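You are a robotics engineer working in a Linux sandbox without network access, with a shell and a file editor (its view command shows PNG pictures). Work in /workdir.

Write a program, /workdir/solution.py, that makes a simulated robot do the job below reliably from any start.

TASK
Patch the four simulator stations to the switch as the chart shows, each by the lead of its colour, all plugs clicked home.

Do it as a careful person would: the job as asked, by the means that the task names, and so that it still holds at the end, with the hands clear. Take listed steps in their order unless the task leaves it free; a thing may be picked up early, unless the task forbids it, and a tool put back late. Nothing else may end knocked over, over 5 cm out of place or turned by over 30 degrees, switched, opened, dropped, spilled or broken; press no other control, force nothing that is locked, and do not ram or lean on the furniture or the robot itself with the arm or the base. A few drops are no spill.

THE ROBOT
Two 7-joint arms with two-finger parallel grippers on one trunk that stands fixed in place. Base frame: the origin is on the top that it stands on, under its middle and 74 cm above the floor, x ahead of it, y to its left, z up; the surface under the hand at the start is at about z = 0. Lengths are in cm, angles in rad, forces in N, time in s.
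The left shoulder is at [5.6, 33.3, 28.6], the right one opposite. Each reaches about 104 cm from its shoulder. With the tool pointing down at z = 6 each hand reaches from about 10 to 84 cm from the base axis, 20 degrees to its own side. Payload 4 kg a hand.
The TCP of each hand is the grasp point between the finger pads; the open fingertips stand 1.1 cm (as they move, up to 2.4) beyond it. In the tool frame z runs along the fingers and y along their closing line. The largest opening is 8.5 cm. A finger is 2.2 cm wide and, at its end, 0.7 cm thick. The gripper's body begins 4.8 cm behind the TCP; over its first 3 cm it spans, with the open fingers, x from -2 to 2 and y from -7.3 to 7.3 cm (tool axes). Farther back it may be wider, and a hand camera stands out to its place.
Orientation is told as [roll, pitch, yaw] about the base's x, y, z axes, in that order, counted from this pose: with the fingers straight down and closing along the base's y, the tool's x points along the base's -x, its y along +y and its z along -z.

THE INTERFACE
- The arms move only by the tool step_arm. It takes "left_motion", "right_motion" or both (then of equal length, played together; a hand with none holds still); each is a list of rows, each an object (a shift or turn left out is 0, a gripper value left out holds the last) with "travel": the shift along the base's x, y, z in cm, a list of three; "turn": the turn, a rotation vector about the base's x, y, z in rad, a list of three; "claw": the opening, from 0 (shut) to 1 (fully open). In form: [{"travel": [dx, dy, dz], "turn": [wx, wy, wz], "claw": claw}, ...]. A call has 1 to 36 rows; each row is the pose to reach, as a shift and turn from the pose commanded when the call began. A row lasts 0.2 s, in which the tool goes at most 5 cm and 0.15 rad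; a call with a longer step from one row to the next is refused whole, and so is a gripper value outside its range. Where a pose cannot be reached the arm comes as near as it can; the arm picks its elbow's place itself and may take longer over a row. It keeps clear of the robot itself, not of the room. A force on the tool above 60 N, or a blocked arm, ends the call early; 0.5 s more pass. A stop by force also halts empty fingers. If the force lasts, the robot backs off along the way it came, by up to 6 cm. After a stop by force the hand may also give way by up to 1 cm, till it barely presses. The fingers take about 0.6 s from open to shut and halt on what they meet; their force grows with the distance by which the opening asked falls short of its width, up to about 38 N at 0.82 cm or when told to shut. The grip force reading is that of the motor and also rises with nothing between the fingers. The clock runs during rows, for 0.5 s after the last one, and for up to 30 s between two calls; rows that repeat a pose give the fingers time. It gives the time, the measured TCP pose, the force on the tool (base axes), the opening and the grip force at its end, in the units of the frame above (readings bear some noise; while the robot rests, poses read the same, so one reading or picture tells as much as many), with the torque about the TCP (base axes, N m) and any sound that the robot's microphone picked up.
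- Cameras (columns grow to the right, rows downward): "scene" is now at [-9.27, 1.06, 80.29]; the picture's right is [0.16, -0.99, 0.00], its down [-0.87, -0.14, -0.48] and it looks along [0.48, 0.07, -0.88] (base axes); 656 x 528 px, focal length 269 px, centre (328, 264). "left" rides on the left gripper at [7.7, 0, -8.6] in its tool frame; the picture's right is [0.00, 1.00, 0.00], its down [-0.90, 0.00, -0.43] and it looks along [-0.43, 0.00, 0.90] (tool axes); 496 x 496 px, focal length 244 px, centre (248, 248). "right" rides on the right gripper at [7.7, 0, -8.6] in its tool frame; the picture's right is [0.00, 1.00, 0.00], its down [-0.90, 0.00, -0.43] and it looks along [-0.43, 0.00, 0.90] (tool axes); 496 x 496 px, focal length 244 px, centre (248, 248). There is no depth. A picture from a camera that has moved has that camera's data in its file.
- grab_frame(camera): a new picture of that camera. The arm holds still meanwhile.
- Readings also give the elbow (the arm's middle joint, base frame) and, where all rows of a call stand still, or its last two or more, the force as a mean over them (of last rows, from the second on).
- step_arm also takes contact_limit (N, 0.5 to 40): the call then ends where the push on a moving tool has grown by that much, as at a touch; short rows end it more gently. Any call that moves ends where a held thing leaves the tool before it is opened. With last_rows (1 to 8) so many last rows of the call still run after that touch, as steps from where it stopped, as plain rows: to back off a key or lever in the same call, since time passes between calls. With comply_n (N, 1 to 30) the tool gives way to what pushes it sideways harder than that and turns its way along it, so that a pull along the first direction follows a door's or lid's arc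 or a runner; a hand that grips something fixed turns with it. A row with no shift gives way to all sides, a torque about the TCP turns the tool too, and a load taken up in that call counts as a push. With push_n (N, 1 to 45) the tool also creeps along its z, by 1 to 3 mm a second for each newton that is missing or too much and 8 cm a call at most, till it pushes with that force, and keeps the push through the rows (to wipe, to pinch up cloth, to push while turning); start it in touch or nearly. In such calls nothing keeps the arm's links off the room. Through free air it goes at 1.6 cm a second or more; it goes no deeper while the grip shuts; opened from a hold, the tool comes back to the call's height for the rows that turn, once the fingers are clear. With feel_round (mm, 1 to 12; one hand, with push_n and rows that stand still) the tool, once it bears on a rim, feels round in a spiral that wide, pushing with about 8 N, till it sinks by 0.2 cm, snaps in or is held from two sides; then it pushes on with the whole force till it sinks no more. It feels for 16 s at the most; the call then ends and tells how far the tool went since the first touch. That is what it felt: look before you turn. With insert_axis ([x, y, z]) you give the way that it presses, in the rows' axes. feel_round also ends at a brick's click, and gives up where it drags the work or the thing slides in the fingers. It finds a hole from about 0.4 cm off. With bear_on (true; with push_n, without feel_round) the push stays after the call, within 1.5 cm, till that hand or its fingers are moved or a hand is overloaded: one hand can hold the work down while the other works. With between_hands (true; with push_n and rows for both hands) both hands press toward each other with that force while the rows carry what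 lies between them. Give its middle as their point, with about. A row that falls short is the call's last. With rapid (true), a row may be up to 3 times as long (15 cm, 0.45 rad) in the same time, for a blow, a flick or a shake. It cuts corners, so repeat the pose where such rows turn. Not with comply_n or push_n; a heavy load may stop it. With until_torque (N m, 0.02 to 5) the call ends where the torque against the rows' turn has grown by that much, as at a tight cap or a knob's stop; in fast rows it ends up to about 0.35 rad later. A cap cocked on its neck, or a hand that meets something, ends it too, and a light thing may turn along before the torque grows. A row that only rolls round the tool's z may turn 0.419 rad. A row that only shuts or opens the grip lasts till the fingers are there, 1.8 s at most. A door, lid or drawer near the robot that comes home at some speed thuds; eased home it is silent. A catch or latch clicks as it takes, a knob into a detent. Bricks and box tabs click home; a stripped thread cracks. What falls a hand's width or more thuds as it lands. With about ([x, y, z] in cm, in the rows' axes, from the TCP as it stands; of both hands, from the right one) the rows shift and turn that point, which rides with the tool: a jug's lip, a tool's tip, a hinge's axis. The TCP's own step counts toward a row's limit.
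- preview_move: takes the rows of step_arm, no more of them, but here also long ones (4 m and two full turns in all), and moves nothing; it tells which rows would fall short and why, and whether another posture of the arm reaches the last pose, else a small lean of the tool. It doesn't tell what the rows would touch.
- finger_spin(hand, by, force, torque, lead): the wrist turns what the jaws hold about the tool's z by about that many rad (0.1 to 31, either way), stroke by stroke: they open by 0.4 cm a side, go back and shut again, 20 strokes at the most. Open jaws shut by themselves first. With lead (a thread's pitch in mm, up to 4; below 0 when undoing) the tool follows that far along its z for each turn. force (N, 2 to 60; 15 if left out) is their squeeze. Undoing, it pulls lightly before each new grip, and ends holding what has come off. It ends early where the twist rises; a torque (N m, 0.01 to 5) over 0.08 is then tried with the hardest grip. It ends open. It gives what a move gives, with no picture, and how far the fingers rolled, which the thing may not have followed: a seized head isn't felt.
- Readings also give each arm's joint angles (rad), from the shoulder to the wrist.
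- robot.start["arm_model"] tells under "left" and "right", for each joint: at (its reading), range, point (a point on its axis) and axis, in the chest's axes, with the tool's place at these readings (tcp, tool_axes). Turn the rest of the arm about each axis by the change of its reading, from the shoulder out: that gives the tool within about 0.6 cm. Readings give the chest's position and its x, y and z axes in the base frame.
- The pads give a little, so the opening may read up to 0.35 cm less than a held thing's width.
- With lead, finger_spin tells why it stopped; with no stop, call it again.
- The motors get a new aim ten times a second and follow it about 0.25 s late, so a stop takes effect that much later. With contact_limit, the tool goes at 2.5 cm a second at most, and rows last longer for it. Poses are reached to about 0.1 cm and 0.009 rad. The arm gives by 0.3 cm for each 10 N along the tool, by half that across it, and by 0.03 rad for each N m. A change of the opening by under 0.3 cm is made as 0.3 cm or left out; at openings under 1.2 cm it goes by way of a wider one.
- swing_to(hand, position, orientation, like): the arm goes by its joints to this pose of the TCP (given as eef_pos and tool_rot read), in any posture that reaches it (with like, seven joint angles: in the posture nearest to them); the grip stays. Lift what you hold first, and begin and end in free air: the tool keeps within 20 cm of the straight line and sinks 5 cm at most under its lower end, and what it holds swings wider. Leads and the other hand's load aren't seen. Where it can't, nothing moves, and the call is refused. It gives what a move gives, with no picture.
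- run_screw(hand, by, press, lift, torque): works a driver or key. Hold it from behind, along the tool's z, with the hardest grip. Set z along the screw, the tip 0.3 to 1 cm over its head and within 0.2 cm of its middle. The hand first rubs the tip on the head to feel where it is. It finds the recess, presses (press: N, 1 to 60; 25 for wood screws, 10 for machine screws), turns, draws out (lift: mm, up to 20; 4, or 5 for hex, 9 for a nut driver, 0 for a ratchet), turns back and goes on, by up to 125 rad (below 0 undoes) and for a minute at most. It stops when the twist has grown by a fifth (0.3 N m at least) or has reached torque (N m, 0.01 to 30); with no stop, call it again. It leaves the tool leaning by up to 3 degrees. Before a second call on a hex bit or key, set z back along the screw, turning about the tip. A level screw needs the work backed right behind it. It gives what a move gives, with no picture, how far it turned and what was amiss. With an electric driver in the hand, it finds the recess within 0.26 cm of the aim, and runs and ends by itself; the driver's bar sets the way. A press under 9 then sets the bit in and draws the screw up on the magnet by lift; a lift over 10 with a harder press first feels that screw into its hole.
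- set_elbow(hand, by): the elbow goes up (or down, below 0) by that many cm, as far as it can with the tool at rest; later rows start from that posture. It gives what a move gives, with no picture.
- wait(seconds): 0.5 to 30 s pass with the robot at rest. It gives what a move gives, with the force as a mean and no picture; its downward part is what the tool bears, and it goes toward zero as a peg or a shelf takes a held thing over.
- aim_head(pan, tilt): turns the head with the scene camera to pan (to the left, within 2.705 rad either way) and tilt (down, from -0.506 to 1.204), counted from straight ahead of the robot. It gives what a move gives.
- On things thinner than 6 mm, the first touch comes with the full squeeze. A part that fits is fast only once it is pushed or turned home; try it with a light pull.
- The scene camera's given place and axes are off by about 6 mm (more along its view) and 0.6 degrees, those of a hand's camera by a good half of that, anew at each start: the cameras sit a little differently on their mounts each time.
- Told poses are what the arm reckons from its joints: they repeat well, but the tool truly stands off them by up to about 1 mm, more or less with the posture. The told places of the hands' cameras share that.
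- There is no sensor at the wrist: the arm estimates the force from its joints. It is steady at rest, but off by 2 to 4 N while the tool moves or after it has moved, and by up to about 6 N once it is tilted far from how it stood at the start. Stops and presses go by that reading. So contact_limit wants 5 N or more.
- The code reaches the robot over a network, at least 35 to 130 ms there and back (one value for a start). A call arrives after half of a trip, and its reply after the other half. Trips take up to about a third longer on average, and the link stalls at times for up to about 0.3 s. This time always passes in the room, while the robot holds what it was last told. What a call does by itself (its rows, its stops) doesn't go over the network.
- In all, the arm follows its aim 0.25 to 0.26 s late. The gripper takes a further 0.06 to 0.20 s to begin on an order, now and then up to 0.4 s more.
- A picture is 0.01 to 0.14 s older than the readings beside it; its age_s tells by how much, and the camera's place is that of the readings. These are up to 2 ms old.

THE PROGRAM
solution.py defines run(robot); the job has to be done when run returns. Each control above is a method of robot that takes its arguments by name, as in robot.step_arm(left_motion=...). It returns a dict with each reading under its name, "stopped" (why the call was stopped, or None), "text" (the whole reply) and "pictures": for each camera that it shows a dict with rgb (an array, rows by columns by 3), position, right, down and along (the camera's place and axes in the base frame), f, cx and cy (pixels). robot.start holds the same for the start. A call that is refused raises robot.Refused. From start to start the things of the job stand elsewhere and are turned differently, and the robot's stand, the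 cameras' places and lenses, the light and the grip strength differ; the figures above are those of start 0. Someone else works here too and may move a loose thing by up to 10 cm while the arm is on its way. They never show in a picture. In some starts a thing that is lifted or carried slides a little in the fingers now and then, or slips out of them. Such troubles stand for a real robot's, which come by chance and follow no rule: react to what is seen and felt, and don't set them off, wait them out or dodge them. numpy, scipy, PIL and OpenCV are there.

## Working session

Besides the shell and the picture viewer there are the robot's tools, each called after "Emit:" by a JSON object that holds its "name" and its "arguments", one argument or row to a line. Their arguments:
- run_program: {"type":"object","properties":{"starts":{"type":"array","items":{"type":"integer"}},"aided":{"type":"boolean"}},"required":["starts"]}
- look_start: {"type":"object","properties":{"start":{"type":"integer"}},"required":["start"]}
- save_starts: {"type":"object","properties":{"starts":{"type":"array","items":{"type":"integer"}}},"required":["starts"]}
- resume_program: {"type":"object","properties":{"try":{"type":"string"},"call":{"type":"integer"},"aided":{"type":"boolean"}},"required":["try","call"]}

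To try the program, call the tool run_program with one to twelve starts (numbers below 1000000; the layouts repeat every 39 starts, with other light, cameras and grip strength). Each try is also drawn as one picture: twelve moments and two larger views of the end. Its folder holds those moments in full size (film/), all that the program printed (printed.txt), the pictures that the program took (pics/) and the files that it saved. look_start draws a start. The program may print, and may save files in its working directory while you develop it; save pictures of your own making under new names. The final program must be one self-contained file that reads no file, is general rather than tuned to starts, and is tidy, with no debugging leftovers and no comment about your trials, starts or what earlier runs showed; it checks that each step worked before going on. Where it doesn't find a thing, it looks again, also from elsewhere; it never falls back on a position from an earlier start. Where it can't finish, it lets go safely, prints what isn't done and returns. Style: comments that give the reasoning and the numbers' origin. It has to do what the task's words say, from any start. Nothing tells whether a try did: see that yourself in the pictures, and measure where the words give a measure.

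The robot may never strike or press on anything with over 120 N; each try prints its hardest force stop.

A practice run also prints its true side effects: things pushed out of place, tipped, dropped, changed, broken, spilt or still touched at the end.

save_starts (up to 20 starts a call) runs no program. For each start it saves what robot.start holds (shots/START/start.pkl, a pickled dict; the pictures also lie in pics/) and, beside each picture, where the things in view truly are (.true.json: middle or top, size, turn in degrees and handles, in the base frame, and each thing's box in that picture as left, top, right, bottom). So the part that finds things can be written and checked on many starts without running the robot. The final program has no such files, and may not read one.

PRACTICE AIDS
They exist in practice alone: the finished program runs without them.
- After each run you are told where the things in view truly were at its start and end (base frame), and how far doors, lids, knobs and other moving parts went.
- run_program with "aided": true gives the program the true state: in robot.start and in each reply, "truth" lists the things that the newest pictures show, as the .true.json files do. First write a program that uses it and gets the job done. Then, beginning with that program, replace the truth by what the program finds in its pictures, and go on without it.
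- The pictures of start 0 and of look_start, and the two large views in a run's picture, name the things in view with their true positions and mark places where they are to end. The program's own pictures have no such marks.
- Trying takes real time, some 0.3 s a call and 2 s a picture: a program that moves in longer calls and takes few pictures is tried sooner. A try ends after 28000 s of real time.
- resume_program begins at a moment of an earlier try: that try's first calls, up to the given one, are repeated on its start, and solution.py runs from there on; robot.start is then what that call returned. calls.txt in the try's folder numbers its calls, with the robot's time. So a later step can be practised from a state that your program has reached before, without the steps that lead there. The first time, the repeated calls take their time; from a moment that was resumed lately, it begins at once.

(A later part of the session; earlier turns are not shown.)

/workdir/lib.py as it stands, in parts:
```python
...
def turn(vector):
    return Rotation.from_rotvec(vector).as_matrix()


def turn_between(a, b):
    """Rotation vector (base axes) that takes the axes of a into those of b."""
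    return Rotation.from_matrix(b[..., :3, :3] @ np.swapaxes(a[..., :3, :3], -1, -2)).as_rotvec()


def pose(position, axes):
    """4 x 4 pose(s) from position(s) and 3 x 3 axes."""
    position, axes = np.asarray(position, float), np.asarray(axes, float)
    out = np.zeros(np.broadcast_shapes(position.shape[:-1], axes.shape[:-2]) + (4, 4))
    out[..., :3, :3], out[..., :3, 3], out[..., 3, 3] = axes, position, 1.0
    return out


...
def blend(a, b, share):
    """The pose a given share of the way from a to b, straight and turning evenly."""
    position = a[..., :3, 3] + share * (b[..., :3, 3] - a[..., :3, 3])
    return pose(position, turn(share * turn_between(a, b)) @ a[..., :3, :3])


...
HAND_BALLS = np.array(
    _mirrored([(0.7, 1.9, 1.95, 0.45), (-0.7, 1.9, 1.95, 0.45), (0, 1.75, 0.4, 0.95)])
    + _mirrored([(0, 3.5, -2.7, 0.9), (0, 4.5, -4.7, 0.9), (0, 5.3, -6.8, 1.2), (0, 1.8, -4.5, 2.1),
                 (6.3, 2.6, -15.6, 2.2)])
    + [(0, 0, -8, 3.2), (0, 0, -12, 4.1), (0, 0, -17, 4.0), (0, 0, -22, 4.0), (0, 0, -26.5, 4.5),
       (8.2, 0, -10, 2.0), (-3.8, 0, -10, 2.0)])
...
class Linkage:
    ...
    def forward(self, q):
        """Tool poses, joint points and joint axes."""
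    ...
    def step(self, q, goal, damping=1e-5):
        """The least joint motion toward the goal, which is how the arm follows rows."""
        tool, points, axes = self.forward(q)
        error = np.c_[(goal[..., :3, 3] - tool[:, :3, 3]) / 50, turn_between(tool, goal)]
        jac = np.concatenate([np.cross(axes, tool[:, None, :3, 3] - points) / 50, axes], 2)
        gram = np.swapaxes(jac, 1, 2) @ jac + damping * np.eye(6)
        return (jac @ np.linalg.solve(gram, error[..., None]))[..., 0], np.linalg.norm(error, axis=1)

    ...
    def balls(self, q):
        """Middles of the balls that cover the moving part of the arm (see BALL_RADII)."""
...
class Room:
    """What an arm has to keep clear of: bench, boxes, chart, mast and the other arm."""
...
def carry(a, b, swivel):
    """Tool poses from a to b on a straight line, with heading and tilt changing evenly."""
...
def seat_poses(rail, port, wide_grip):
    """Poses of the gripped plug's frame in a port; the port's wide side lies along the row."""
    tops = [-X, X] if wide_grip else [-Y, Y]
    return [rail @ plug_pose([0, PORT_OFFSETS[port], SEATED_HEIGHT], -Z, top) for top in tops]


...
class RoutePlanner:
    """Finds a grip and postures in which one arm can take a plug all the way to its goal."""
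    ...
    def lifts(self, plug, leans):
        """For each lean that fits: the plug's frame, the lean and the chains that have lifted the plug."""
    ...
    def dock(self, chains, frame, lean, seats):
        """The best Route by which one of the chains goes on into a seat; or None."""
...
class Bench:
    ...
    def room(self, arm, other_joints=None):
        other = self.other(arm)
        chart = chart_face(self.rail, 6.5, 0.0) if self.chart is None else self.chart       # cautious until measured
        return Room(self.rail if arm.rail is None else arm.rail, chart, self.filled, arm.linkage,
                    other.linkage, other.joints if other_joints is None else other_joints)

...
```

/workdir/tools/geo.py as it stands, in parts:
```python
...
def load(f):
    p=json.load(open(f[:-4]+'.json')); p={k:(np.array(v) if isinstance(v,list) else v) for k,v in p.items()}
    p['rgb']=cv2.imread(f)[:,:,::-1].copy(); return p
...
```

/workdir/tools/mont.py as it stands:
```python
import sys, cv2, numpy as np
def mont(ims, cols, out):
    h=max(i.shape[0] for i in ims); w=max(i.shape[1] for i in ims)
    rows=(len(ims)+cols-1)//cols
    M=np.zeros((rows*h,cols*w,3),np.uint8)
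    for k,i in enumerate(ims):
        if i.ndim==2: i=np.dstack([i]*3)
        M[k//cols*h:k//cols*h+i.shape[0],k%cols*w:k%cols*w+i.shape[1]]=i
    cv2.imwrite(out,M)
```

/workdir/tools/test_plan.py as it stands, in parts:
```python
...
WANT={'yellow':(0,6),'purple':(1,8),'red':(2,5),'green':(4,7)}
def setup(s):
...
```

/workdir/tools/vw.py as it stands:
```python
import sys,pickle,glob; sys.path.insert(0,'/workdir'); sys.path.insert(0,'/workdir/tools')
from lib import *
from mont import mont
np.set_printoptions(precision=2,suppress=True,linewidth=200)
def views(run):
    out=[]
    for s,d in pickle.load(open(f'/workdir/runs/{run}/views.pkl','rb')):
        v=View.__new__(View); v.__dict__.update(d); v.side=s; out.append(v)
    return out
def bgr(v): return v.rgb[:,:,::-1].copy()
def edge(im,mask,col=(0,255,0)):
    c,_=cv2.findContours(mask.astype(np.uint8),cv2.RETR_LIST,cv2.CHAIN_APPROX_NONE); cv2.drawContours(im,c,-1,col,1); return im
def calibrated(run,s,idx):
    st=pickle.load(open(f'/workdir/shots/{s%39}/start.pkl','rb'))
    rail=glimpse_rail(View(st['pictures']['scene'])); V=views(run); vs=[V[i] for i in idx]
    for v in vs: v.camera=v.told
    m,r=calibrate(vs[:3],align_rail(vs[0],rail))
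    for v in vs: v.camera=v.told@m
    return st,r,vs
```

```bash
cd /workdir && cat > tools/t12.py <<'E'
from vw import *
from test_plan import setup, room
out=[]
for s in (0,1,13,18):
    st,rail,L,plugs=setup(s)
    J=[j for j in pickle.load(open(f'/workdir/runs/013_start{s}/joints.pkl','rb')) if j[2]['left'] is not None and j[1]!='preview_move']
    for a,b in zip(J,J[1:]):
        if b[1]!='step_arm': continue
        for k in L:
            q0,q1=np.array(a[2][k]),np.array(b[2][k]); A,B=L[k].forward(np.array([q0,q1]))[0]
            ang=np.linalg.norm(turn_between(A,B))
            if ang>0.7 and B[2,3]<13 and B[0,3]>23 and abs(B[2,3]-A[2,3])<3:
                q=q0[None].copy(); way=[A]+carry(A,B,0.0); Q=[]
                for u,v in zip(way,way[1:]):
                    for t in np.linspace(0,1,8)[1:]:
                        g=blend(u,v,t)
                        for _ in range(2): q+=L[k].step(q,g)[0]
                        Q.append(q[0].copy())
                Q=np.array(Q); P=L[k].balls(Q)[:,len(HAND_BALLS)-3:]
                d=np.linalg.norm(P[:,:,None]-Room.MAST[:,:3],axis=-1).min(-1)
                out.append((abs((q[0]-q1)[2]),s,b[0],k[0],(q[0]-q1)[2],d.min(0)[[0,3,4,5,6,7,8]].round(),np.abs(Q).max(0),Q[:,1].min(),np.abs(np.diff(Q,axis=0)).max()))
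for o in sorted(out,key=lambda o:-o[0])[:42]: print(o[1],o[2],o[3],'%.2f'%o[4],o[5],o[6],'%.2f %.2f'%o[7:])
E
cd tools && python t12.py | sed 's/  */ /g' | cut -c1-230
```

```text
0 169 r -0.47 [18. 15. 16. 17. 18. 20. 19.] [1.42 1.1 0.94 2.09 2.42 1.71 2.78] 0.58 0.17
13 255 l -0.42 [14. 12. 14. 16. 19. 21. 22.] [1.44 1.06 0.87 2.38 1.47 1.73 2.8 ] 0.38 0.18
18 267 l -0.38 [16. 13. 12. 12. 13. 13. 17.] [1.76 1.01 0.67 2.27 2.71 1.71 2.65] 0.41 0.18
18 291 l -0.31 [17. 14. 13. 13. 13. 13. 15.] [1.62 0.84 0.67 2.17 2.4 0.99 2.55] 0.47 0.09
18 29 r -0.30 [17. 14. 14. 14. 15. 16. 14.] [1.54 1.1 0.99 1.99 2.33 1.63 2.68] 0.67 0.17
18 127 r -0.24 [13. 10. 11. 12. 14. 16. 16.] [1.51 1.07 0.99 2.12 2.37 1.58 2.87] 0.61 0.16
13 51 r -0.19 [17. 15. 14. 15. 15. 16. 14.] [1.53 1.2 1.11 1.87 1.57 1.66 2.37] 0.79 0.09
13 28 r -0.17 [17. 15. 15. 16. 16. 18. 16.] [1.48 1.22 1.22 1.89 1.65 1.72 2.69] 0.85 0.11
18 132 r 0.17 [14. 11. 11. 11. 12. 12. 13.] [1.63 1. 0.27 2.16 2.01 1.2 2.95] 0.55 0.10
0 28 r -0.16 [21. 18. 19. 21. 23. 26. 23.] [1.23 1.19 1.2 1.93 1.81 1.73 2.89] 0.85 0.12
18 272 l 0.15 [20. 17. 15. 12. 11. 9. 14.] [1.88 0.72 0.7 2.26 2.74 0.81 2.48] 0.42 0.09
13 33 r 0.14 [18. 16. 15. 15. 16. 16. 14.] [1.52 1.17 0.78 1.89 1.59 1.56 1.59] 0.74 0.07
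13 447 l -0.10 [28. 27. 29. 31. 33. 36. 34.] [0.81 0.97 1.02 2.42 0.66 1.2 2.07] 0.29 0.12
0 52 r -0.10 [13. 10. 14. 19. 23. 28. 25.] [1.18 1.16 1.02 2.15 1.75 1.78 2.59] 0.80 0.10
13 407 l -0.08 [13. 11. 12. 15. 18. 22. 22.] [1.36 0.91 1.12 2.12 1.27 1.24 2.11] 0.53 0.08
1 471 r -0.06 [28. 26. 24. 23. 21. 21. 22.] [1.54 0.94 0.56 2.22 0.74 1.54 2.62] 0.44 0.08
0 402 r 0.06 [38. 38. 38. 40. 42. 46. 42.] [0.51 0.97 0.93 1.79 2.86 1.11 1.56] 0.85 0.06
1 342 r 0.03 [26. 25. 23. 20. 17. 14. 15.] [1.65 0.98 0.72 2.28 0.63 1.27 0.91] 0.55 0.07
0 426 r 0.03 [32. 31. 27. 23. 21. 20. 20.] [1.4 0.96 0.94 2.13 0.81 0.98 2.06] 0.69 0.07
1 348 r 0.03 [45. 45. 39. 32. 26. 20. 19.] [1.4 1.06 0.66 1.42 1.56 1.39 1.41] 0.95 0.06
0 358 r 0.02 [45. 46. 40. 35. 30. 25. 24.] [1.24 0.87 0.55 1.68 1.55 1.22 1.15] 0.81 0.05
0 431 r 0.02 [34. 32. 28. 25. 22. 21. 21.] [1.36 0.87 0.39 1.61 0.88 0.98 1.53] 0.70 0.03
1 185 l -0.02 [21. 18. 22. 27. 32. 36. 34.] [0.84 1.06 1.29 2.32 1.63 1.29 2.04] 0.52 0.08
13 73 r 0.02 [14. 12. 13. 15. 18. 21. 21.] [1.38 1.17 1. 1.97 1.26 1.69 2.4 ] 0.64 0.08
1 323 r 0.02 [45. 45. 39. 34. 30. 26. 24.] [1.22 1.08 0.24 1.42 1.29 1.4 1.46] 0.90 0.08
13 124 r -0.02 [14. 12. 11. 12. 13. 16. 18.] [1.58 1.12 0.89 1.96 1.15 1.41 2.2 ] 0.58 0.07
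1 267 l -0.02 [24. 22. 26. 30. 35. 39. 37.] [0.69 1.16 1.28 2.25 1.53 1.47 2.15] 0.57 0.08
0 353 r 0.02 [37. 37. 33. 29. 25. 23. 23.] [1.35 0.86 0.58 1.74 1.54 1.21 1.22] 0.64 0.07
1 317 r 0.01 [34. 33. 31. 29. 27. 25. 24.] [1.26 0.98 1.02 1.96 0.35 1.22 0.91] 0.61 0.08
1 296 r 0.01 [20. 17. 19. 23. 26. 31. 28.] [1.07 0.92 0.97 1.96 1.59 1.35 0.74] 0.79 0.10
0 378 r 0.01 [35. 36. 32. 29. 27. 24. 24.] [1.29 0.81 0.52 1.78 1.52 1.09 1.22] 0.60 0.07
1 318 r -0.01 [43. 44. 41. 36. 31. 27. 25.] [1.18 1.06 0.25 1.51 1.41 1.39 1.49] 0.89 0.10
0 359 r 0.01 [33. 33. 31. 28. 26. 23. 23.] [1.33 0.8 0.53 2.19 0.57 1.13 1.08] 0.45 0.08
1 164 l -0.01 [24. 22. 27. 33. 39. 45. 41.] [0.9 1.42 1.55 2.24 1.6 1.53 1.76] 0.80 0.06
1 111 r -0.01 [33. 33. 31. 28. 26. 24. 23.] [1.29 1.03 0.95 1.8 0.18 1.01 1.54] 0.63 0.07
0 407 r -0.01 [36. 36. 37. 40. 44. 49. 44.] [0.44 1.1 1.16 1.69 2.5 1.26 1.49] 0.95 0.07
0 352 r -0.01 [32. 33. 31. 28. 26. 23. 24.] [1.34 1.06 0.95 2.21 0.44 1.04 2.02] 0.45 0.11
0 401 r 0.01 [30. 30. 33. 37. 41. 45. 41.] [0.51 0.98 1.11 2.36 2.28 1.02 2.05] 0.66 0.09
13 350 l -0.01 [14. 11. 13. 16. 20. 24. 23.] [1.29 1.14 1.18 2.09 1.32 1.54 2.16] 0.60 0.08
1 89 r 0.01 [39. 38. 34. 32. 32. 33. 30.] [1.02 1.4 1.28 1.11 1.26 1.72 1.88] 1.08 0.03
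18 193 r -0.01 [17. 15. 14. 15. 17. 19. 19.] [1.45 1.2 0.96 1.89 2.74 1.63 2.67] 0.67 0.07
13 151 r 0.01 [18. 15. 14. 14. 14. 13. 11.] [1.61 1.23 0.61 1.84 1.52 1.58 1.39] 0.74 0.05
```

```bash
cd /workdir && sed -i 's/np.abs(Q).max(0),Q\[:,1\].min()/np.abs(np.diff(Q,axis=0)).max(0)*35\/(ang\/.12)\/.2,Q[:,1].min()/' tools/t12.py && cd tools && python t12.py | sed 's/  */ /g' | cut -c1-230 | awk 'NR<=34' | sed 's/\[[^]]*\] //'
```

```text
0 169 r -0.47 [0.68 0.35 0.73 0.49 0.97 0.68 1.63] 0.58 0.17
13 255 l -0.42 [0.9 0.36 0.79 0.44 1.11 0.66 1.81] 0.38 0.18
18 267 l -0.38 [1.19 0.37 1.08 0.42 1.07 0.67 1.85] 0.41 0.18
18 291 l -0.31 [0.81 0.38 0.79 0.53 0.84 0.54 1.5 ] 0.47 0.09
18 29 r -0.30 [0.57 0.39 0.64 0.58 0.94 0.66 1.63] 0.67 0.17
18 127 r -0.24 [0.54 0.36 0.6 0.6 0.92 0.69 1.56] 0.61 0.16
13 51 r -0.19 [0.48 0.41 0.37 0.71 0.54 0.54 1.1 ] 0.79 0.09
13 28 r -0.17 [0.51 0.38 0.36 0.7 0.54 0.59 1.12] 0.85 0.11
18 132 r 0.17 [0.74 0.39 0.84 0.39 1.37 0.64 1.93] 0.55 0.10
0 28 r -0.16 [0.46 0.34 0.36 0.55 0.69 0.62 1.27] 0.85 0.12
18 272 l 0.15 [1.26 0.43 1.27 0.36 0.93 0.59 1.62] 0.42 0.09
13 33 r 0.14 [0.43 0.41 0.41 0.68 0.62 0.53 1.16] 0.74 0.07
13 447 l -0.10 [0.69 0.44 0.48 0.41 0.44 0.53 1.14] 0.29 0.12
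0 52 r -0.10 [0.47 0.37 0.28 0.79 0.61 0.63 1.24] 0.80 0.10
13 407 l -0.08 [0.62 0.34 0.5 0.32 0.58 0.52 1.05] 0.53 0.08
1 471 r -0.06 [1.17 0.4 1.24 0.43 0.81 0.63 1.22] 0.44 0.08
0 402 r 0.06 [0.19 0.14 0.32 0.35 0.28 0.73 0.42] 0.85 0.06
1 342 r 0.03 [0.92 0.27 0.95 0.57 0.86 0.86 0.55] 0.55 0.07
0 426 r 0.03 [0.79 0.56 0.54 0.46 0.49 0.46 0.48] 0.69 0.07
1 348 r 0.03 [0.27 0.13 0.18 0.44 0.79 0.51 0.42] 0.95 0.06
0 358 r 0.02 [0.18 0.1 0.11 0.32 0.74 0.39 0.36] 0.81 0.05
0 431 r 0.02 [0.53 0.14 0.31 0.31 0.52 0.25 0.32] 0.70 0.03
1 185 l -0.02 [0.95 0.4 0.49 0.22 0.76 0.61 1.04] 0.52 0.08
13 73 r 0.02 [0.59 0.37 0.45 0.81 0.51 0.78 1.05] 0.64 0.08
1 323 r 0.02 [0.17 0.19 0.4 0.49 0.83 0.68 0.54] 0.90 0.08
13 124 r -0.02 [0.74 0.42 0.55 0.57 0.62 0.62 0.99] 0.58 0.07
1 267 l -0.02 [0.85 0.36 0.48 0.17 0.74 0.6 1.05] 0.57 0.08
0 353 r 0.02 [0.12 0.18 0.13 0.33 0.68 0.4 0.49] 0.64 0.07
1 317 r 0.01 [0.82 0.5 0.81 0.5 0.34 0.56 0.68] 0.61 0.08
1 296 r 0.01 [0.31 0.22 0.48 0.46 0.56 1.05 0.45] 0.79 0.10
0 378 r 0.01 [0.11 0.17 0.18 0.3 0.71 0.39 0.52] 0.60 0.07
1 318 r -0.01 [0.22 0.16 0.57 0.48 1.1 0.75 0.85] 0.89 0.10
0 359 r 0.01 [0.95 0.19 0.9 0.36 0.22 0.43 0.96] 0.45 0.08
1 164 l -0.01 [0.73 0.36 0.41 0.21 0.52 0.44 0.61] 0.80 0.06
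```

```bash
cd /workdir && cat > tools/t13.py <<'E'
from vw import *
from test_plan import setup
import json
for s in range(39):
    st,rail,L,plugs=setup(s)
    T=json.load(open(f'/workdir/shots/{s}/pics/000_scene.true.json'))['things']
    d={}
    for c,P in plugs: d.setdefault(c,[]).append(P)
    line='%2d rail %.0f,%.0f '%(s,rail[0,3],rail[1,3])
    for c in ('red','yellow','green','purple'):
        if c in d:
            P=max(d[c],key=lambda P:P[0,3])
            line+='| %s%d %5.1f %5.1f %4.0f '%(c[0],len(d[c]),P[0,3]-rail[0,3],P[1,3]-rail[1,3],np.degrees(np.arctan2(P[1,0],P[0,0])))
    print(line, sorted(set(t['foot_top_z'][1] for t in T if 'plug' in t['name'])))
E
cd tools && python t13.py
```

```text
 0 rail 42,10 | r2  -7.5   3.2  -95 | y2  -7.3 -13.1   91 | g2 -16.2   3.3  -81 | p2 -11.0  -7.5   99  [1.3, 1.4]
 1 rail 42,22 | r2  -7.8   2.8  -81 | y2  -8.0  -5.7   89 | g2 -13.8  10.4  -96 | p2 -13.7 -21.6  114  [1.3, 1.4]
 2 rail 37,10 | r2  -8.1   5.5  -99 | y2  -8.6 -10.2   58 | g2 -17.7   0.5 -114 | p2 -17.7 -14.4   89  [1.3, 1.4]
 3 rail 37,12 | r2  -7.0   1.0 -103 | y2  -6.4 -14.9   96 | g2 -15.8   7.8  -84 | p2 -17.3 -12.9  120  [1.3]
 4 rail 37,12 | r2  -8.0   1.8  -84 | y2  -8.3 -17.7   71 | g2 -18.0   5.4  -88 | p2  -6.4  -6.2   82  [1.3]
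 5 rail 37,11 | r2  -7.7   5.9 -106 | y2  -7.2  -6.9   74 | g2 -16.8   8.9 -111 | p2  -8.9 -13.0   91  [1.3]
 6 rail 37,10 | r2  -7.3   7.4  -87 | y2  -7.7 -12.9   70 | g2 -17.3   7.3 -113 | p2 -15.3  -1.8   81  [1.3]
 7 rail 37,10 | r2  -7.7   7.0  -96 | y2  -7.0 -15.0  103 | g2 -16.2  11.4  -83 | p2 -12.6  -8.8  115  [1.3]
 8 rail 42,16 | r2  -6.3   3.3  -95 | y2  -7.7 -12.1   93 | g2 -16.0   1.4  -72 | p2 -10.5  -5.1  105  [1.3]
 9 rail 42,16 | r2  -6.2   3.1  -95 | y2  -7.8  -4.6   71 | g2  -9.3  11.2  -96 | p2  -9.3 -16.8  100  [1.3]
10 rail 37,10 | r2  -8.1  -1.3  -94 | y2  -8.0 -10.5  104 | g2 -18.8  -1.1  -91 | p2 -17.5 -16.7   97  [1.3]
11 rail 37,11 | r2  -7.0  -2.1  -95 | y2  -7.7 -13.4   70 | g2 -19.4  -2.7  -93 | p2 -15.3 -20.2   97  [1.3]
12 rail 42,11 | r2  -6.4  -2.4  -90 | y2  -7.5 -10.7  107 | g2 -15.7   3.2 -118 | p2 -16.3 -17.6  119  [1.3]
13 rail 32,15 | r2  -6.0  -1.4  -92 | y2  -9.0 -14.7   92 | g2 -17.4  -0.8 -112 | p2 -19.2  -9.9  115  [1.3, 1.4]
14 rail 42,16 | r2  -7.9   6.3  -96 | y2  -6.7  -9.4   99 | g2 -16.9   6.1  -64 | p2 -15.1 -11.0  104  [1.3]
15 rail 37,11 | r2  -7.7   1.2  -88 | y2  -6.5 -10.3   96 | g2 -14.1   6.9  -74 | p2 -20.9  -7.2   84  [1.3]
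16 rail 37,12 | r2  -7.0  -1.1  -85 | y2  -7.2 -19.3   80 | g2 -16.2   9.3  -92 | p2 -18.0 -13.1  127  [1.3, 1.4]
17 rail 32,16 | r2  -7.0  -2.3  -90 | y2  -7.3 -15.9   75 | g2 -15.0   9.7 -111 | p2 -15.3 -12.0   85  [1.3]
18 rail 37,11 | r2  -8.2   6.4  -73 | y2  -6.9  -8.9   93 | g2 -18.1   4.3  -90 | p2 -18.5  -8.2   62  [1.3]
19 rail 42,12 | r2  -7.5   3.9 -103 | y2  -7.9 -16.8   84 | g2 -17.8   0.1 -124 | p2 -16.1 -16.4  121  [1.3, 1.4]
20 rail 37,15 | r2  -3.1   2.4  -87 | y2  -0.9  -8.4   90 | g2 -11.2  -1.0  -69 | p2 -13.6 -13.7  101  [1.3]
21 rail 37,11 | r2  -6.9   2.5  -80 | y2  -8.0 -12.5  100 | g2 -13.2  11.0 -112 | p2 -17.4 -13.6  115  [1.3]
22 rail 42,15 | r2  -6.3   0.2  -99 | y2  -6.9 -16.2   87 | g2 -20.0   2.1  -89 | p2 -16.0 -21.5   66  [1.3]
23 rail 42,17 | r2  -6.2   5.5  -89 | y2  -7.5 -15.9  108 | g2 -18.5   2.3  -71 | p2  -9.5  -4.1   60  [1.3]
24 rail 42,11 | r2  -7.8   7.1 -101 | y2  -7.6 -12.4  102 | g2 -15.4  10.2  -95 | p2 -12.7  -3.0   67  [1.3]
25 rail 42,11 | r2  -8.2  -1.1 -100 | y2  -7.2  -8.8   89 | g2 -13.3   7.2  -74 | p2 -20.5  -2.5  114  [1.3]
26 rail 42,16 | r2  -6.5   5.3  -84 | y2  -7.3  -6.3   64 | g2 -17.2  -1.0  -93 | p2 -19.2 -15.5   81  [1.3, 1.4]
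27 rail 37,11 | r2  -5.9   7.4  -90 | y2  -6.2  -9.4   89 | g2 -16.9   1.2  -84 | p2 -18.0  -8.9  118  [1.3]
28 rail 32,17 | r2  -8.0  -3.1 -102 | y2  -8.4 -13.2   87 | g2 -16.8  -1.1 -120 | p2 -16.9 -18.4   87  [1.3]
29 rail 42,16 | r2  -7.1   1.8  -69 | y2  -7.1 -16.7  104 | g2 -19.2  -1.6  -79 | p2 -20.1 -13.9   82  [1.3]
30 rail 37,13 | r2  -8.3   4.8  -96 | y2  -7.3 -12.3   97 | g2  -8.2  -2.8  -60 | p2 -17.3  -3.7  111  [1.3]
31 rail 42,46 | r2  -6.7   0.1  -83 | y2  -6.5 -17.5   83 | g1 -19.6   1.7  -64 | p2 -17.2 -14.2   79  [1.3]
32 rail 37,11 | r2  -8.2  -1.3 -101 | y2  -6.4 -17.4   88 | g2 -18.1  -1.0  -88 | p2 -13.9 -10.9   66  [1.3]
33 rail 37,11 | r2  -7.1   6.1  -87 | y2  -6.9 -13.0   84 | g2 -15.5   9.4  -93 | p2 -14.4 -10.6  107  [1.3, 1.4]
34 rail 42,11 | r2  -8.6   4.0 -118 | y2  -6.8 -10.5   80 | g2 -17.6  -1.7  -86 | p2 -15.5 -16.9   90  [1.3]
35 rail 42,15 | r2  -7.7   2.0  -87 | y2  -7.0  -7.2   84 | g2 -15.6   4.2  -88 | p2 -14.4 -16.2   76  [1.3]
36 rail 42,15 | r2  -7.7   7.8  -85 | y2  -6.9 -17.4   80 | g2 -16.2  10.9 -103 | p2 -17.4 -10.0  123  [1.3, 1.4]
37 rail 37,11 | r2  -7.5   2.4 -106 | y2  -7.8 -13.0  117 | g2 -13.3  10.2 -102 | p2 -16.5  -5.4   82  [1.3]
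38 rail 37,11 | r2  -6.3  -0.3  -89 | y2  -8.7 -13.8  116 | g2  -6.9  -7.1  -93 | p2 -18.6 -16.5   70  [1.3]
```

```bash
cd /workdir && cat > tools/t14.py <<'E'
import re,sys,glob
for f in sorted(glob.glob('/workdir/runs/%s_start*/log.txt'%sys.argv[1])):
    cur={}
    for l in open(f):
        l=re.sub(r' +',' ',l.replace('array',''))
        m=re.search(r'ranked_routes \d+: (\w)\w+ port (\d) lean (\d+) roll (\S+) cost \S+ (\[.*?\])',l)
        if m: cur=dict(r=' '.join(m.groups()),h=[])
        m=re.search(r'look_again (\[.*?\]) nose(\[.*?\]) (roll\S+)',l)
        if m and cur: cur['p']='z%s nz%s %s'%(m.group(1).strip('[] ').split()[2],m.group(2).strip('[] ').split()[2],m.group(3))
        m=re.search(r'close_on w (\S+) tip(\[.*?\])',l)
        if m and cur: cur['w']=m.group(1)+' '+m.group(2)
        m=re.search(r'check_hold.* at (\[.*?\]) T\[\(\((\[.*?\])\), (-?\d+), (\d+)',l)
        if m and cur: cur['h'].append('yaw%s tilt%s'%m.groups()[2:])
        if 'push_n' in l and cur:
            m=re.search(r'touch: (\[.*?\])',l)
            print(f[14:-8],l.split()[1],cur['r'],'|',cur.get('p'),'| w',cur.get('w'),cur['h'][-1:],m and m.group(1),'SNAP' if 'snap' in l else '')
E
python tools/t14.py 013 | cut -c5-200
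```

```text
start0 #31 r 2 70 0.00 [-1. 0.] | z0.69 nz-0. roll1 | w 1.40 [-0.03 -0. 0.01] ['yaw90 tilt1'] [-0.16, 0.02, -1.06] SNAP
start0 #55 r 5 70 0.37 [-1. 0.] | z0.72 nz-0. roll90 | w 1.40 [-0.03 -0. 0.52] ['yaw-168 tilt3'] [0.55, -0.87, -0.25] 
start0 #172 r 4 62 0.00 [-1. 0.] | z0.66 nz-0. roll0 | w 1.40 [-0.05 -0. 0.15] ['yaw91 tilt0'] [-0.18, -0.03, -1.05] SNAP
start0 #298 r 6 62 0.00 [-1. 0.] | z0.6 nz0. roll0 | w 1.40 [-0. -0. 0.28] ['yaw89 tilt2'] [-0.19, -0.06, -1.07] SNAP
start0 #356 r 0 38 -0.00 [-1. 0.] | z0.73 nz-0. roll90 | w 1.29 [ 0.11 -0. 0.47] ['yaw90 tilt1'] [-0.3, -0.31, -1.08] 
start0 #381 r 0 38 0.15 [-1. 0.] | z0.8 nz-0.01 roll90 | w 1.31 [ 0.17 -0. 0.54] ['yaw90 tilt6'] [-0.23, -0.02, -1.61] SNAP
start0 #405 r 1 38 -0.00 [-1. 0.] | z0.7 nz-0. roll90 | w 1.31 [ 0.17 -0. 0.59] ['yaw90 tilt7'] [-0.15, -0.1, -0.54] 
start0 #429 r 1 38 -0.07 [-1. 0.] | z0.66 nz-0. roll-0 | w 1.40 [ 0.21 -0. 0.48] ['yaw-90 tilt4'] [-0.51, 0.04, -0.67] 
start0 #452 r 1 38 -0.06 [-1. 0.] | z0.94 nz-0.23 roll-1 | w 1.45 [ 0.19 -0. 0.55] ['yaw-92 tilt4'] [-0.26, -0.06, -1.17] SNAP
start1 #46 l 5 24 -0.00 [-1. 0.] | z0.67 nz0. roll-0 | w 1.41 [ 0.38 -0. 0.68] ['yaw90 tilt1'] [-0.17, -0.02, -0.95] SNAP
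start1 #92 r 2 30 -0.00 [-1. -0.] | z0.87 nz-0.25 roll0 | w 1.41 [ 0.26 -0. 0.63] ['yaw90 tilt15'] [-0.85, 0.17, -0.12] 
start1 #115 r 2 30 -0.01 [-1. -0.] | z1.44 nz-0.35 roll-1 | w 1.31 [ 0.33 -0. 0.6 ] ['yaw-89 tilt1'] [0.02, -0.15, -1.2] SNAP
start1 #207 l 7 38 0.00 [-1. 0.] | z0.65 nz-0. roll0 | w 1.41 [ 0.12 -0. 0.59] ['yaw90 tilt4'] [-0.18, 0.0, -0.61] 
start1 #299 r 6 54 -0.00 [-1. -0.] | z0.62 nz0. roll0 | w 1.41 [ 0.08 -0. 0.28] ['yaw90 tilt1'] [-0.25, 0.06, -1.32] SNAP
start1 #321 r 0 46 -0.00 [ 0. -1.] | z0.63 nz0. roll0 | w 1.28 [ 0.04 -0. 0.42] ['yaw-89 tilt1'] [-0.03, -0.09, -0.54] 
start1 #346 r 0 46 0.00 [ 0. -1.] | z0.64 nz-0. roll0 | w 1.31 [ 0.04 -0. 0.44] ['yaw-90 tilt1'] [0.02, -0.09, -0.52] 
start1 #453 r 1 30 -0.00 [-1. -0.] | z0.71 nz-0. roll-0 | w 1.41 [ 0.31 -0. 0.57] ['yaw90 tilt1'] [-0.17, 0.02, -0.99] SNAP
start1 #474 r 8 30 0.03 [-1. -0.] | z1.03 nz-0.23 roll2 | w 1.41 [ 0.27 -0. 0.64] ['yaw90 tilt3'] [-0.45, -0.11, -1.31] SNAP
start13 #31 r 2 70 0.00 [-1. -0.] | z0.65 nz-0. roll-0 | w 1.40 [-0.03 -0. -0. ] ['yaw90 tilt1'] [-0.13, 0.01, -0.72] 
start13 #54 r 2 70 0.07 [-1. -0.] | z0.97 nz-0.22 roll-1 | w 1.49 [-0.04 -0. 0.08] ['yaw97 tilt1'] [-0.35, -0.02, -1.11] 
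start13 #76 r 5 46 -0.03 [-1. -0.] | z1.12 nz-0.24 roll-4 | w 1.43 [ 0.09 -0. 0.45] ['yaw100 tilt30'] [0.01, -0.05, -0.19] 
start13 #127 r 5 46 -0.12 [-1. -0.] | z1.07 nz-0.07 roll-17 | w 1.43 [ 0.08 -0. 0.56] ['yaw99 tilt3'] [0.12, -0.26, -0.53] 
start13 #149 r 2 70 0.37 [-1. -0.] | z0.66 nz-0. roll0 | w 1.51 [-0.01 -0. 0.46] ['yaw108 tilt3'] [-0.27, 0.12, -1.38] 
start13 #172 r 2 70 -0.01 [-1. -0.] | z0.68 nz-0. roll-1 | w 1.40 [-0.09 -0. 0.07] ['yaw90 tilt1'] [-0.15, 0.0, -0.52] 
start13 #194 r 4 62 0.00 [-1. -0.] | z0.65 nz0. roll-0 | w 1.40 [-0.06 -0. 0.14] ['yaw91 tilt1'] [-0.17, 0.01, -1.01] SNAP
start13 #217 r 7 38 -0.00 [-1. -0.] | z0.71 nz-0. roll90 | w 1.32 [ 0.12 -0. 0.56] ['yaw-89 tilt1'] [0.04, 0.19, -1.01] SNAP
start13 #258 l 6 46 -0.00 [-1. 0.] | z0.71 nz-0. roll-0 | w 1.40 [ 0. -0. 0.43] ['yaw89 tilt2'] [-0.23, -0.03, -1.04] SNAP
start13 #410 l 8 46 0.00 [-1. 0.] | z0.82 nz-0.32 roll-0 | w 1.40 [ 0.02 -0. 0.46] ['yaw91 tilt7'] [-0.17, 0.03, -1.65] SNAP
start13 #450 l 1 46 -0.03 [-0. -1.] | z0.72 nz-0. roll90 | w 1.32 [ 0.06 -0. 0.47] ['yaw89 tilt1'] [0.0, -0.12, -0.76] 
start13 #473 l 1 46 -0.20 [-0. -1.] | z0.72 nz-0. roll89 | w 1.27 [ 0.04 -0. 0.51] ['yaw90 tilt2'] [0.02, 0.06, -0.91] 
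start13 #496 l 1 46 -0.37 [-0. -1.] | z0.77 nz-0. roll90 | w 1.32 [ 0.08 -0. 0.74] ['yaw89 tilt1'] [0.02, -0.12, -0.77] 
start18 #32 r 2 70 0.00 [-1. 0.] | z0.67 nz-0. roll0 | w 1.40 [ 0. -0. 0.11] ['yaw90 tilt3'] [-0.25, 0.04, -1.12] SNAP
start18 #96 l 5 38 0.37 [-0. 1.] | z0.72 nz-0. roll90 | w 1.40 [ 0.19 -0. 1.07] ['yaw94 tilt1'] [0.09, 0.1, -1.47] SNAP
start18 #130 r 4 70 0.00 [-1. 0.] | z0.66 nz-0. roll0 | w 1.40 [-0.04 -0. 0.11] ['yaw90 tilt4'] [0.49, 0.27, -0.49] 
start18 #196 r 4 54 0.00 [-1. 0.] | z0.65 nz0. roll-0 | w 1.40 [-0.03 -0. 0.32] ['yaw-91 tilt2'] [-0.16, 0.03, -1.01] SNAP
start18 #217 r 7 24 -0.07 [-1. 0.] | z0.95 nz-0.29 roll-3 | w 1.44 [ 0.28 -0. 0.64] ['yaw88 tilt9'] [0.19, 0.04, -0.47] 
start18 #270 l 6 46 -0.00 [-1. -0.] | z0.65 nz-0. roll0 | w 1.40 [-0. -0. 0.38] ['yaw91 tilt1'] [-0.05, -0.01, -0.47] 
start18 #294 l 8 54 -0.00 [-1. -0.] | z0.66 nz0. roll0 | w 1.44 [-0.02 -0. 0.3 ] ['yaw91 tilt1'] [-0.15, 0.0, -1.04] SNAP
start18 #314 l 1 46 -0.00 [-0. 1.] | z0.72 nz-0. roll90 | w 1.33 [-0.03 -0. 0.39] ['yaw-90 tilt4'] [0.0, 0.13, -1.31] SNAP
```

```bash
cd /workdir && cat > tools/t15.py <<'E'
from vw import *
import lib
from test_plan import setup, room, WANT
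g0=lib.grip_pose
def gp(lean):
    if lean>=0: return g0(lean)
    return g0(-lean)@pose([0,0,0],turn(np.pi*Z))
lib.grip_pose=gp
rng=np.random.default_rng(int(sys.argv[1]))
A=np.radians([54,46,62,38,70,30,24]); B=-np.radians([54,62,48,70,78])
tot={}
for it in range(40):
    s=int(rng.integers(39))
    if s in (20,31): continue
    st,rail,L,plugs=setup(s)
    order=['red','yellow','green','purple']; i=it%4; c=order[i]
    P=min([P for k,P in plugs if k==c],key=lambda P:P[0,3])
    P=P@pose([*rng.normal(0,2,2),0],turn(rng.normal(0,.5)*Z))
    filled=[p for k in order[:i] for p in WANT[k]]+[WANT[c][0]]
    res={}
    for k in L:
        pl=RoutePlanner(room(rail,L,k,filled),np.array(st[k+'_joint angles']))
        for fam,leans in (('A',A),('B',B)):
            for frame,lean,ch in pl.lifts(P,leans):
                if abs(frame[2,1])>.21: continue
                for w in (True,False):
                    if pl.dock(ch,frame,lean,seat_poses(rail,WANT[c][1],w)): res.setdefault(('W' if w else 'N')+fam,[]).append(k[0]+'%d'%abs(round(np.degrees(lean))))
    print(s,c,P[:2,3].round(),round(np.degrees(np.arctan2(P[1,0],P[0,0]))),{k:' '.join(v) for k,v in sorted(res.items())},flush=True)
    for k in ('WA','WB','NA','NB'): tot[k]=tot.get(k,0)+(k in res)
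    tot['W']=tot.get('W',0)+('WA' in res or 'WB' in res); tot['N']=tot.get('N',0)+('NA' in res or 'NB' in res); tot['n']=tot.get('n',0)+1
print(tot)
E
cd tools && (python t15.py 1 > /tmp/a.txt & python t15.py 2 > /tmp/b.txt; wait; cut -c1-200 /tmp/a.txt; tail -1 /tmp/b.txt)
```

```text
18 red [25. 15.] -117 {'NA': 'l46 l38 l30 l24', 'NB': 'l54 l48 r62', 'WA': 'l54 l46 l38 l30 l24', 'WB': 'l54 l48'}
19 yellow [29.  1.] 67 {'NA': 'l46 l38 l30 l24', 'NB': 'l54 l48', 'WA': 'l54 l46 l62 l38 l30 l24', 'WB': 'l54 l62 l48'}
10 green [14.  8.] -90 {'NA': 'r54 r46 r62', 'NB': 'r54 r62 r48'}
15 purple [13.  5.] 79 {'NA': 'l38', 'NB': 'l54 l48', 'WA': 'l54 l46 l62 l38 l70', 'WB': 'l54 l62 l48 l70'}
4 red [25. 12.] -92 {'NB': 'r54 r62', 'WA': 'r54'}
11 yellow [25. -3.] 70 {'NA': 'l46 l38', 'NB': 'l54 l48', 'WA': 'l54 l46 l38', 'WB': 'l54 l48'}
2 green [16. 12.] -146 {'NA': 'l46 l38 l30 r46 r38', 'NB': 'l54 l48 r54 r48', 'WA': 'l54 l46 l62 l38 l30', 'WB': 'l54 l62 l48'}
10 purple [ 16. -11.] 85 {'NB': 'l54', 'WA': 'l62 l70', 'WB': 'l54 l62 l70 l78'}
28 red [24. 13.] -134 {'WA': 'r62'}
6 yellow [21. -0.] 89 {'NA': 'l46 l38 l30', 'NB': 'l54 l48', 'WA': 'l54 l46 l38 l30', 'WB': 'l54 l48'}
16 green [13. 22.] -87 {}
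1 purple [26. -0.] 93 {'NA': 'l38 r54 r46 r62 r38', 'NB': 'l54 l48 r54 r62 r48', 'WA': 'l54 l46 l62 l38 r54 r46 r62 r38', 'WB': 'l54 l62 l48 r54 r62 r48'}
10 yellow [25. -3.] 107 {'NA': 'l46 r54 r46 r38 r30 r24', 'NB': 'l54 l48 r62 r48', 'WA': 'l54 l46 r54 r46 r38 r30 r24', 'WB': 'l54 l48 r54 r48'}
38 green [27.  5.] -67 {'NA': 'r54 r46 r62 r38', 'NB': 'r54 r62 r48', 'WA': 'r38'}
29 purple [19.  3.] 103 {'NA': 'l38 l30 r54 r46 r62', 'NB': 'l54 l48 r54 r62 r48', 'WA': 'l54 l46 l62 l38 l70 l30 r46', 'WB': 'l54 l62 l48 l70 r78'}
13 red [19. 12.] -69 {'NB': 'r62'}
7 yellow [28. -5.] 91 {'NA': 'l46 l38', 'NB': 'l54 l48', 'WA': 'l54 l46 l38', 'WB': 'l54 l48'}
35 green [20. 18.] -120 {'NA': 'l46 l38 l30 l24', 'NB': 'l48', 'WA': 'l54 l46 l62 l38 l30 l24 r70', 'WB': 'l54 l62 l48'}
0 purple [28.  3.] 106 {'NA': 'l38 r54 r46 r62 r38 r30 r24', 'NB': 'l54 l48 r54 r62 r48', 'WA': 'l54 l46 l62 l38 l70 r30 r24', 'WB': 'l54 l62 l48 l70 l78'}
32 red [26. 13.] -66 {'NB': 'r54 r62', 'WA': 'r54', 'WB': 'r54'}
13 green [13. 17.] -111 {'NB': 'r54'}
34 purple [23. -3.] 50 {'NB': 'l54 l48', 'WA': 'l54 l46 l62 l70', 'WB': 'l54 l62 l48 l70 l78'}
18 red [26. 18.] -74 {'NB': 'r62'}
34 yellow [33. -3.] 104 {'NA': 'l46 r54 r46 r38', 'NB': 'l54 l48 r54 r62 r48', 'WA': 'l54 l62 r54 r46 r62 r38', 'WB': 'l54 l62 r54 r62 r48'}
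30 green [24.  9.] -47 {'NA': 'r54 r62', 'NB': 'r54 r62', 'WA': 'r54'}
32 purple [18.  3.] 73 {'NB': 'l54 l48', 'WA': 'l54 l46 l62 l70', 'WB': 'l54 l62 l48 l70'}
19 red [32. 17.] -167 {'WA': 'l70 r70', 'WB': 'l70 r70'}
0 yellow [30. -3.] 53 {'NA': 'l46', 'NB': 'l54 l48', 'WA': 'l54 l46 l62 l70 r70', 'WB': 'l54 l62 l48 l70 r70'}
19 green [23. 16.] -124 {'NA': 'l46 l38 l30 l24 r62', 'NB': 'l54 l48 r62', 'WA': 'l54 l46 l62 l38 l70 l30 l24 r62', 'WB': 'l54 l62 l48 l70'}
25 purple [14.  7.] 125 {'NA': 'l38 l30 l24 r54 r62 r38 r30 r24', 'NB': 'l54 l48 r54 r62 r48', 'WA': 'l54 l46 l62 l38 l70 l30 l24 r30 r24', 'WB': 'l54 l62 l48 l70 l78'}
34 red [34. 18.] -121 {'NB': 'l54', 'WA': 'l54 l62 l70', 'WB': 'l54 l62 l70'}
7 yellow [26. -7.] 95 {'NA': 'l46 r54', 'NB': 'l54 l48 r54 r62', 'WA': 'l54 l46 r54', 'WB': 'l54 l48 r54 r48'}
6 green [16. 19.] -131 {'NA': 'l46 l38 l30 l24', 'NB': 'l48 r54', 'WA': 'l54 l46 l38 l30 l24', 'WB': 'l54 l48'}
27 purple [16.  3.] 135 {'NA': 'l38 l30 l24 r54 r62 r38 r30 r24', 'NB': 'l54 l48 r54 r62 r48', 'WA': 'l54 l46 l62 l38 l70 l30 l24 r30 r24', 'WB': 'l54 l62 l48 l70'}
17 red [16. 17.] -73 {}
32 yellow [28. -1.] 52 {'NA': 'l46 l38', 'NB': 'l54 l48', 'WA': 'l54 l46 l38', 'WB': 'l54 l48'}
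15 green [17. 18.] -84 {}
11 purple [18. -9.] 105 {'NB': 'l54 l48', 'WA': 'l54 l62 l70', 'WB': 'l54 l62 l48 l70 l78'}
{'WA': 31, 'WB': 27, 'NA': 23, 'NB': 33, 'W': 31, 'N': 33, 'n': 38}
{'WA': 35, 'WB': 30, 'NA': 31, 'NB': 35, 'W': 37, 'N': 37, 'n': 40}
```

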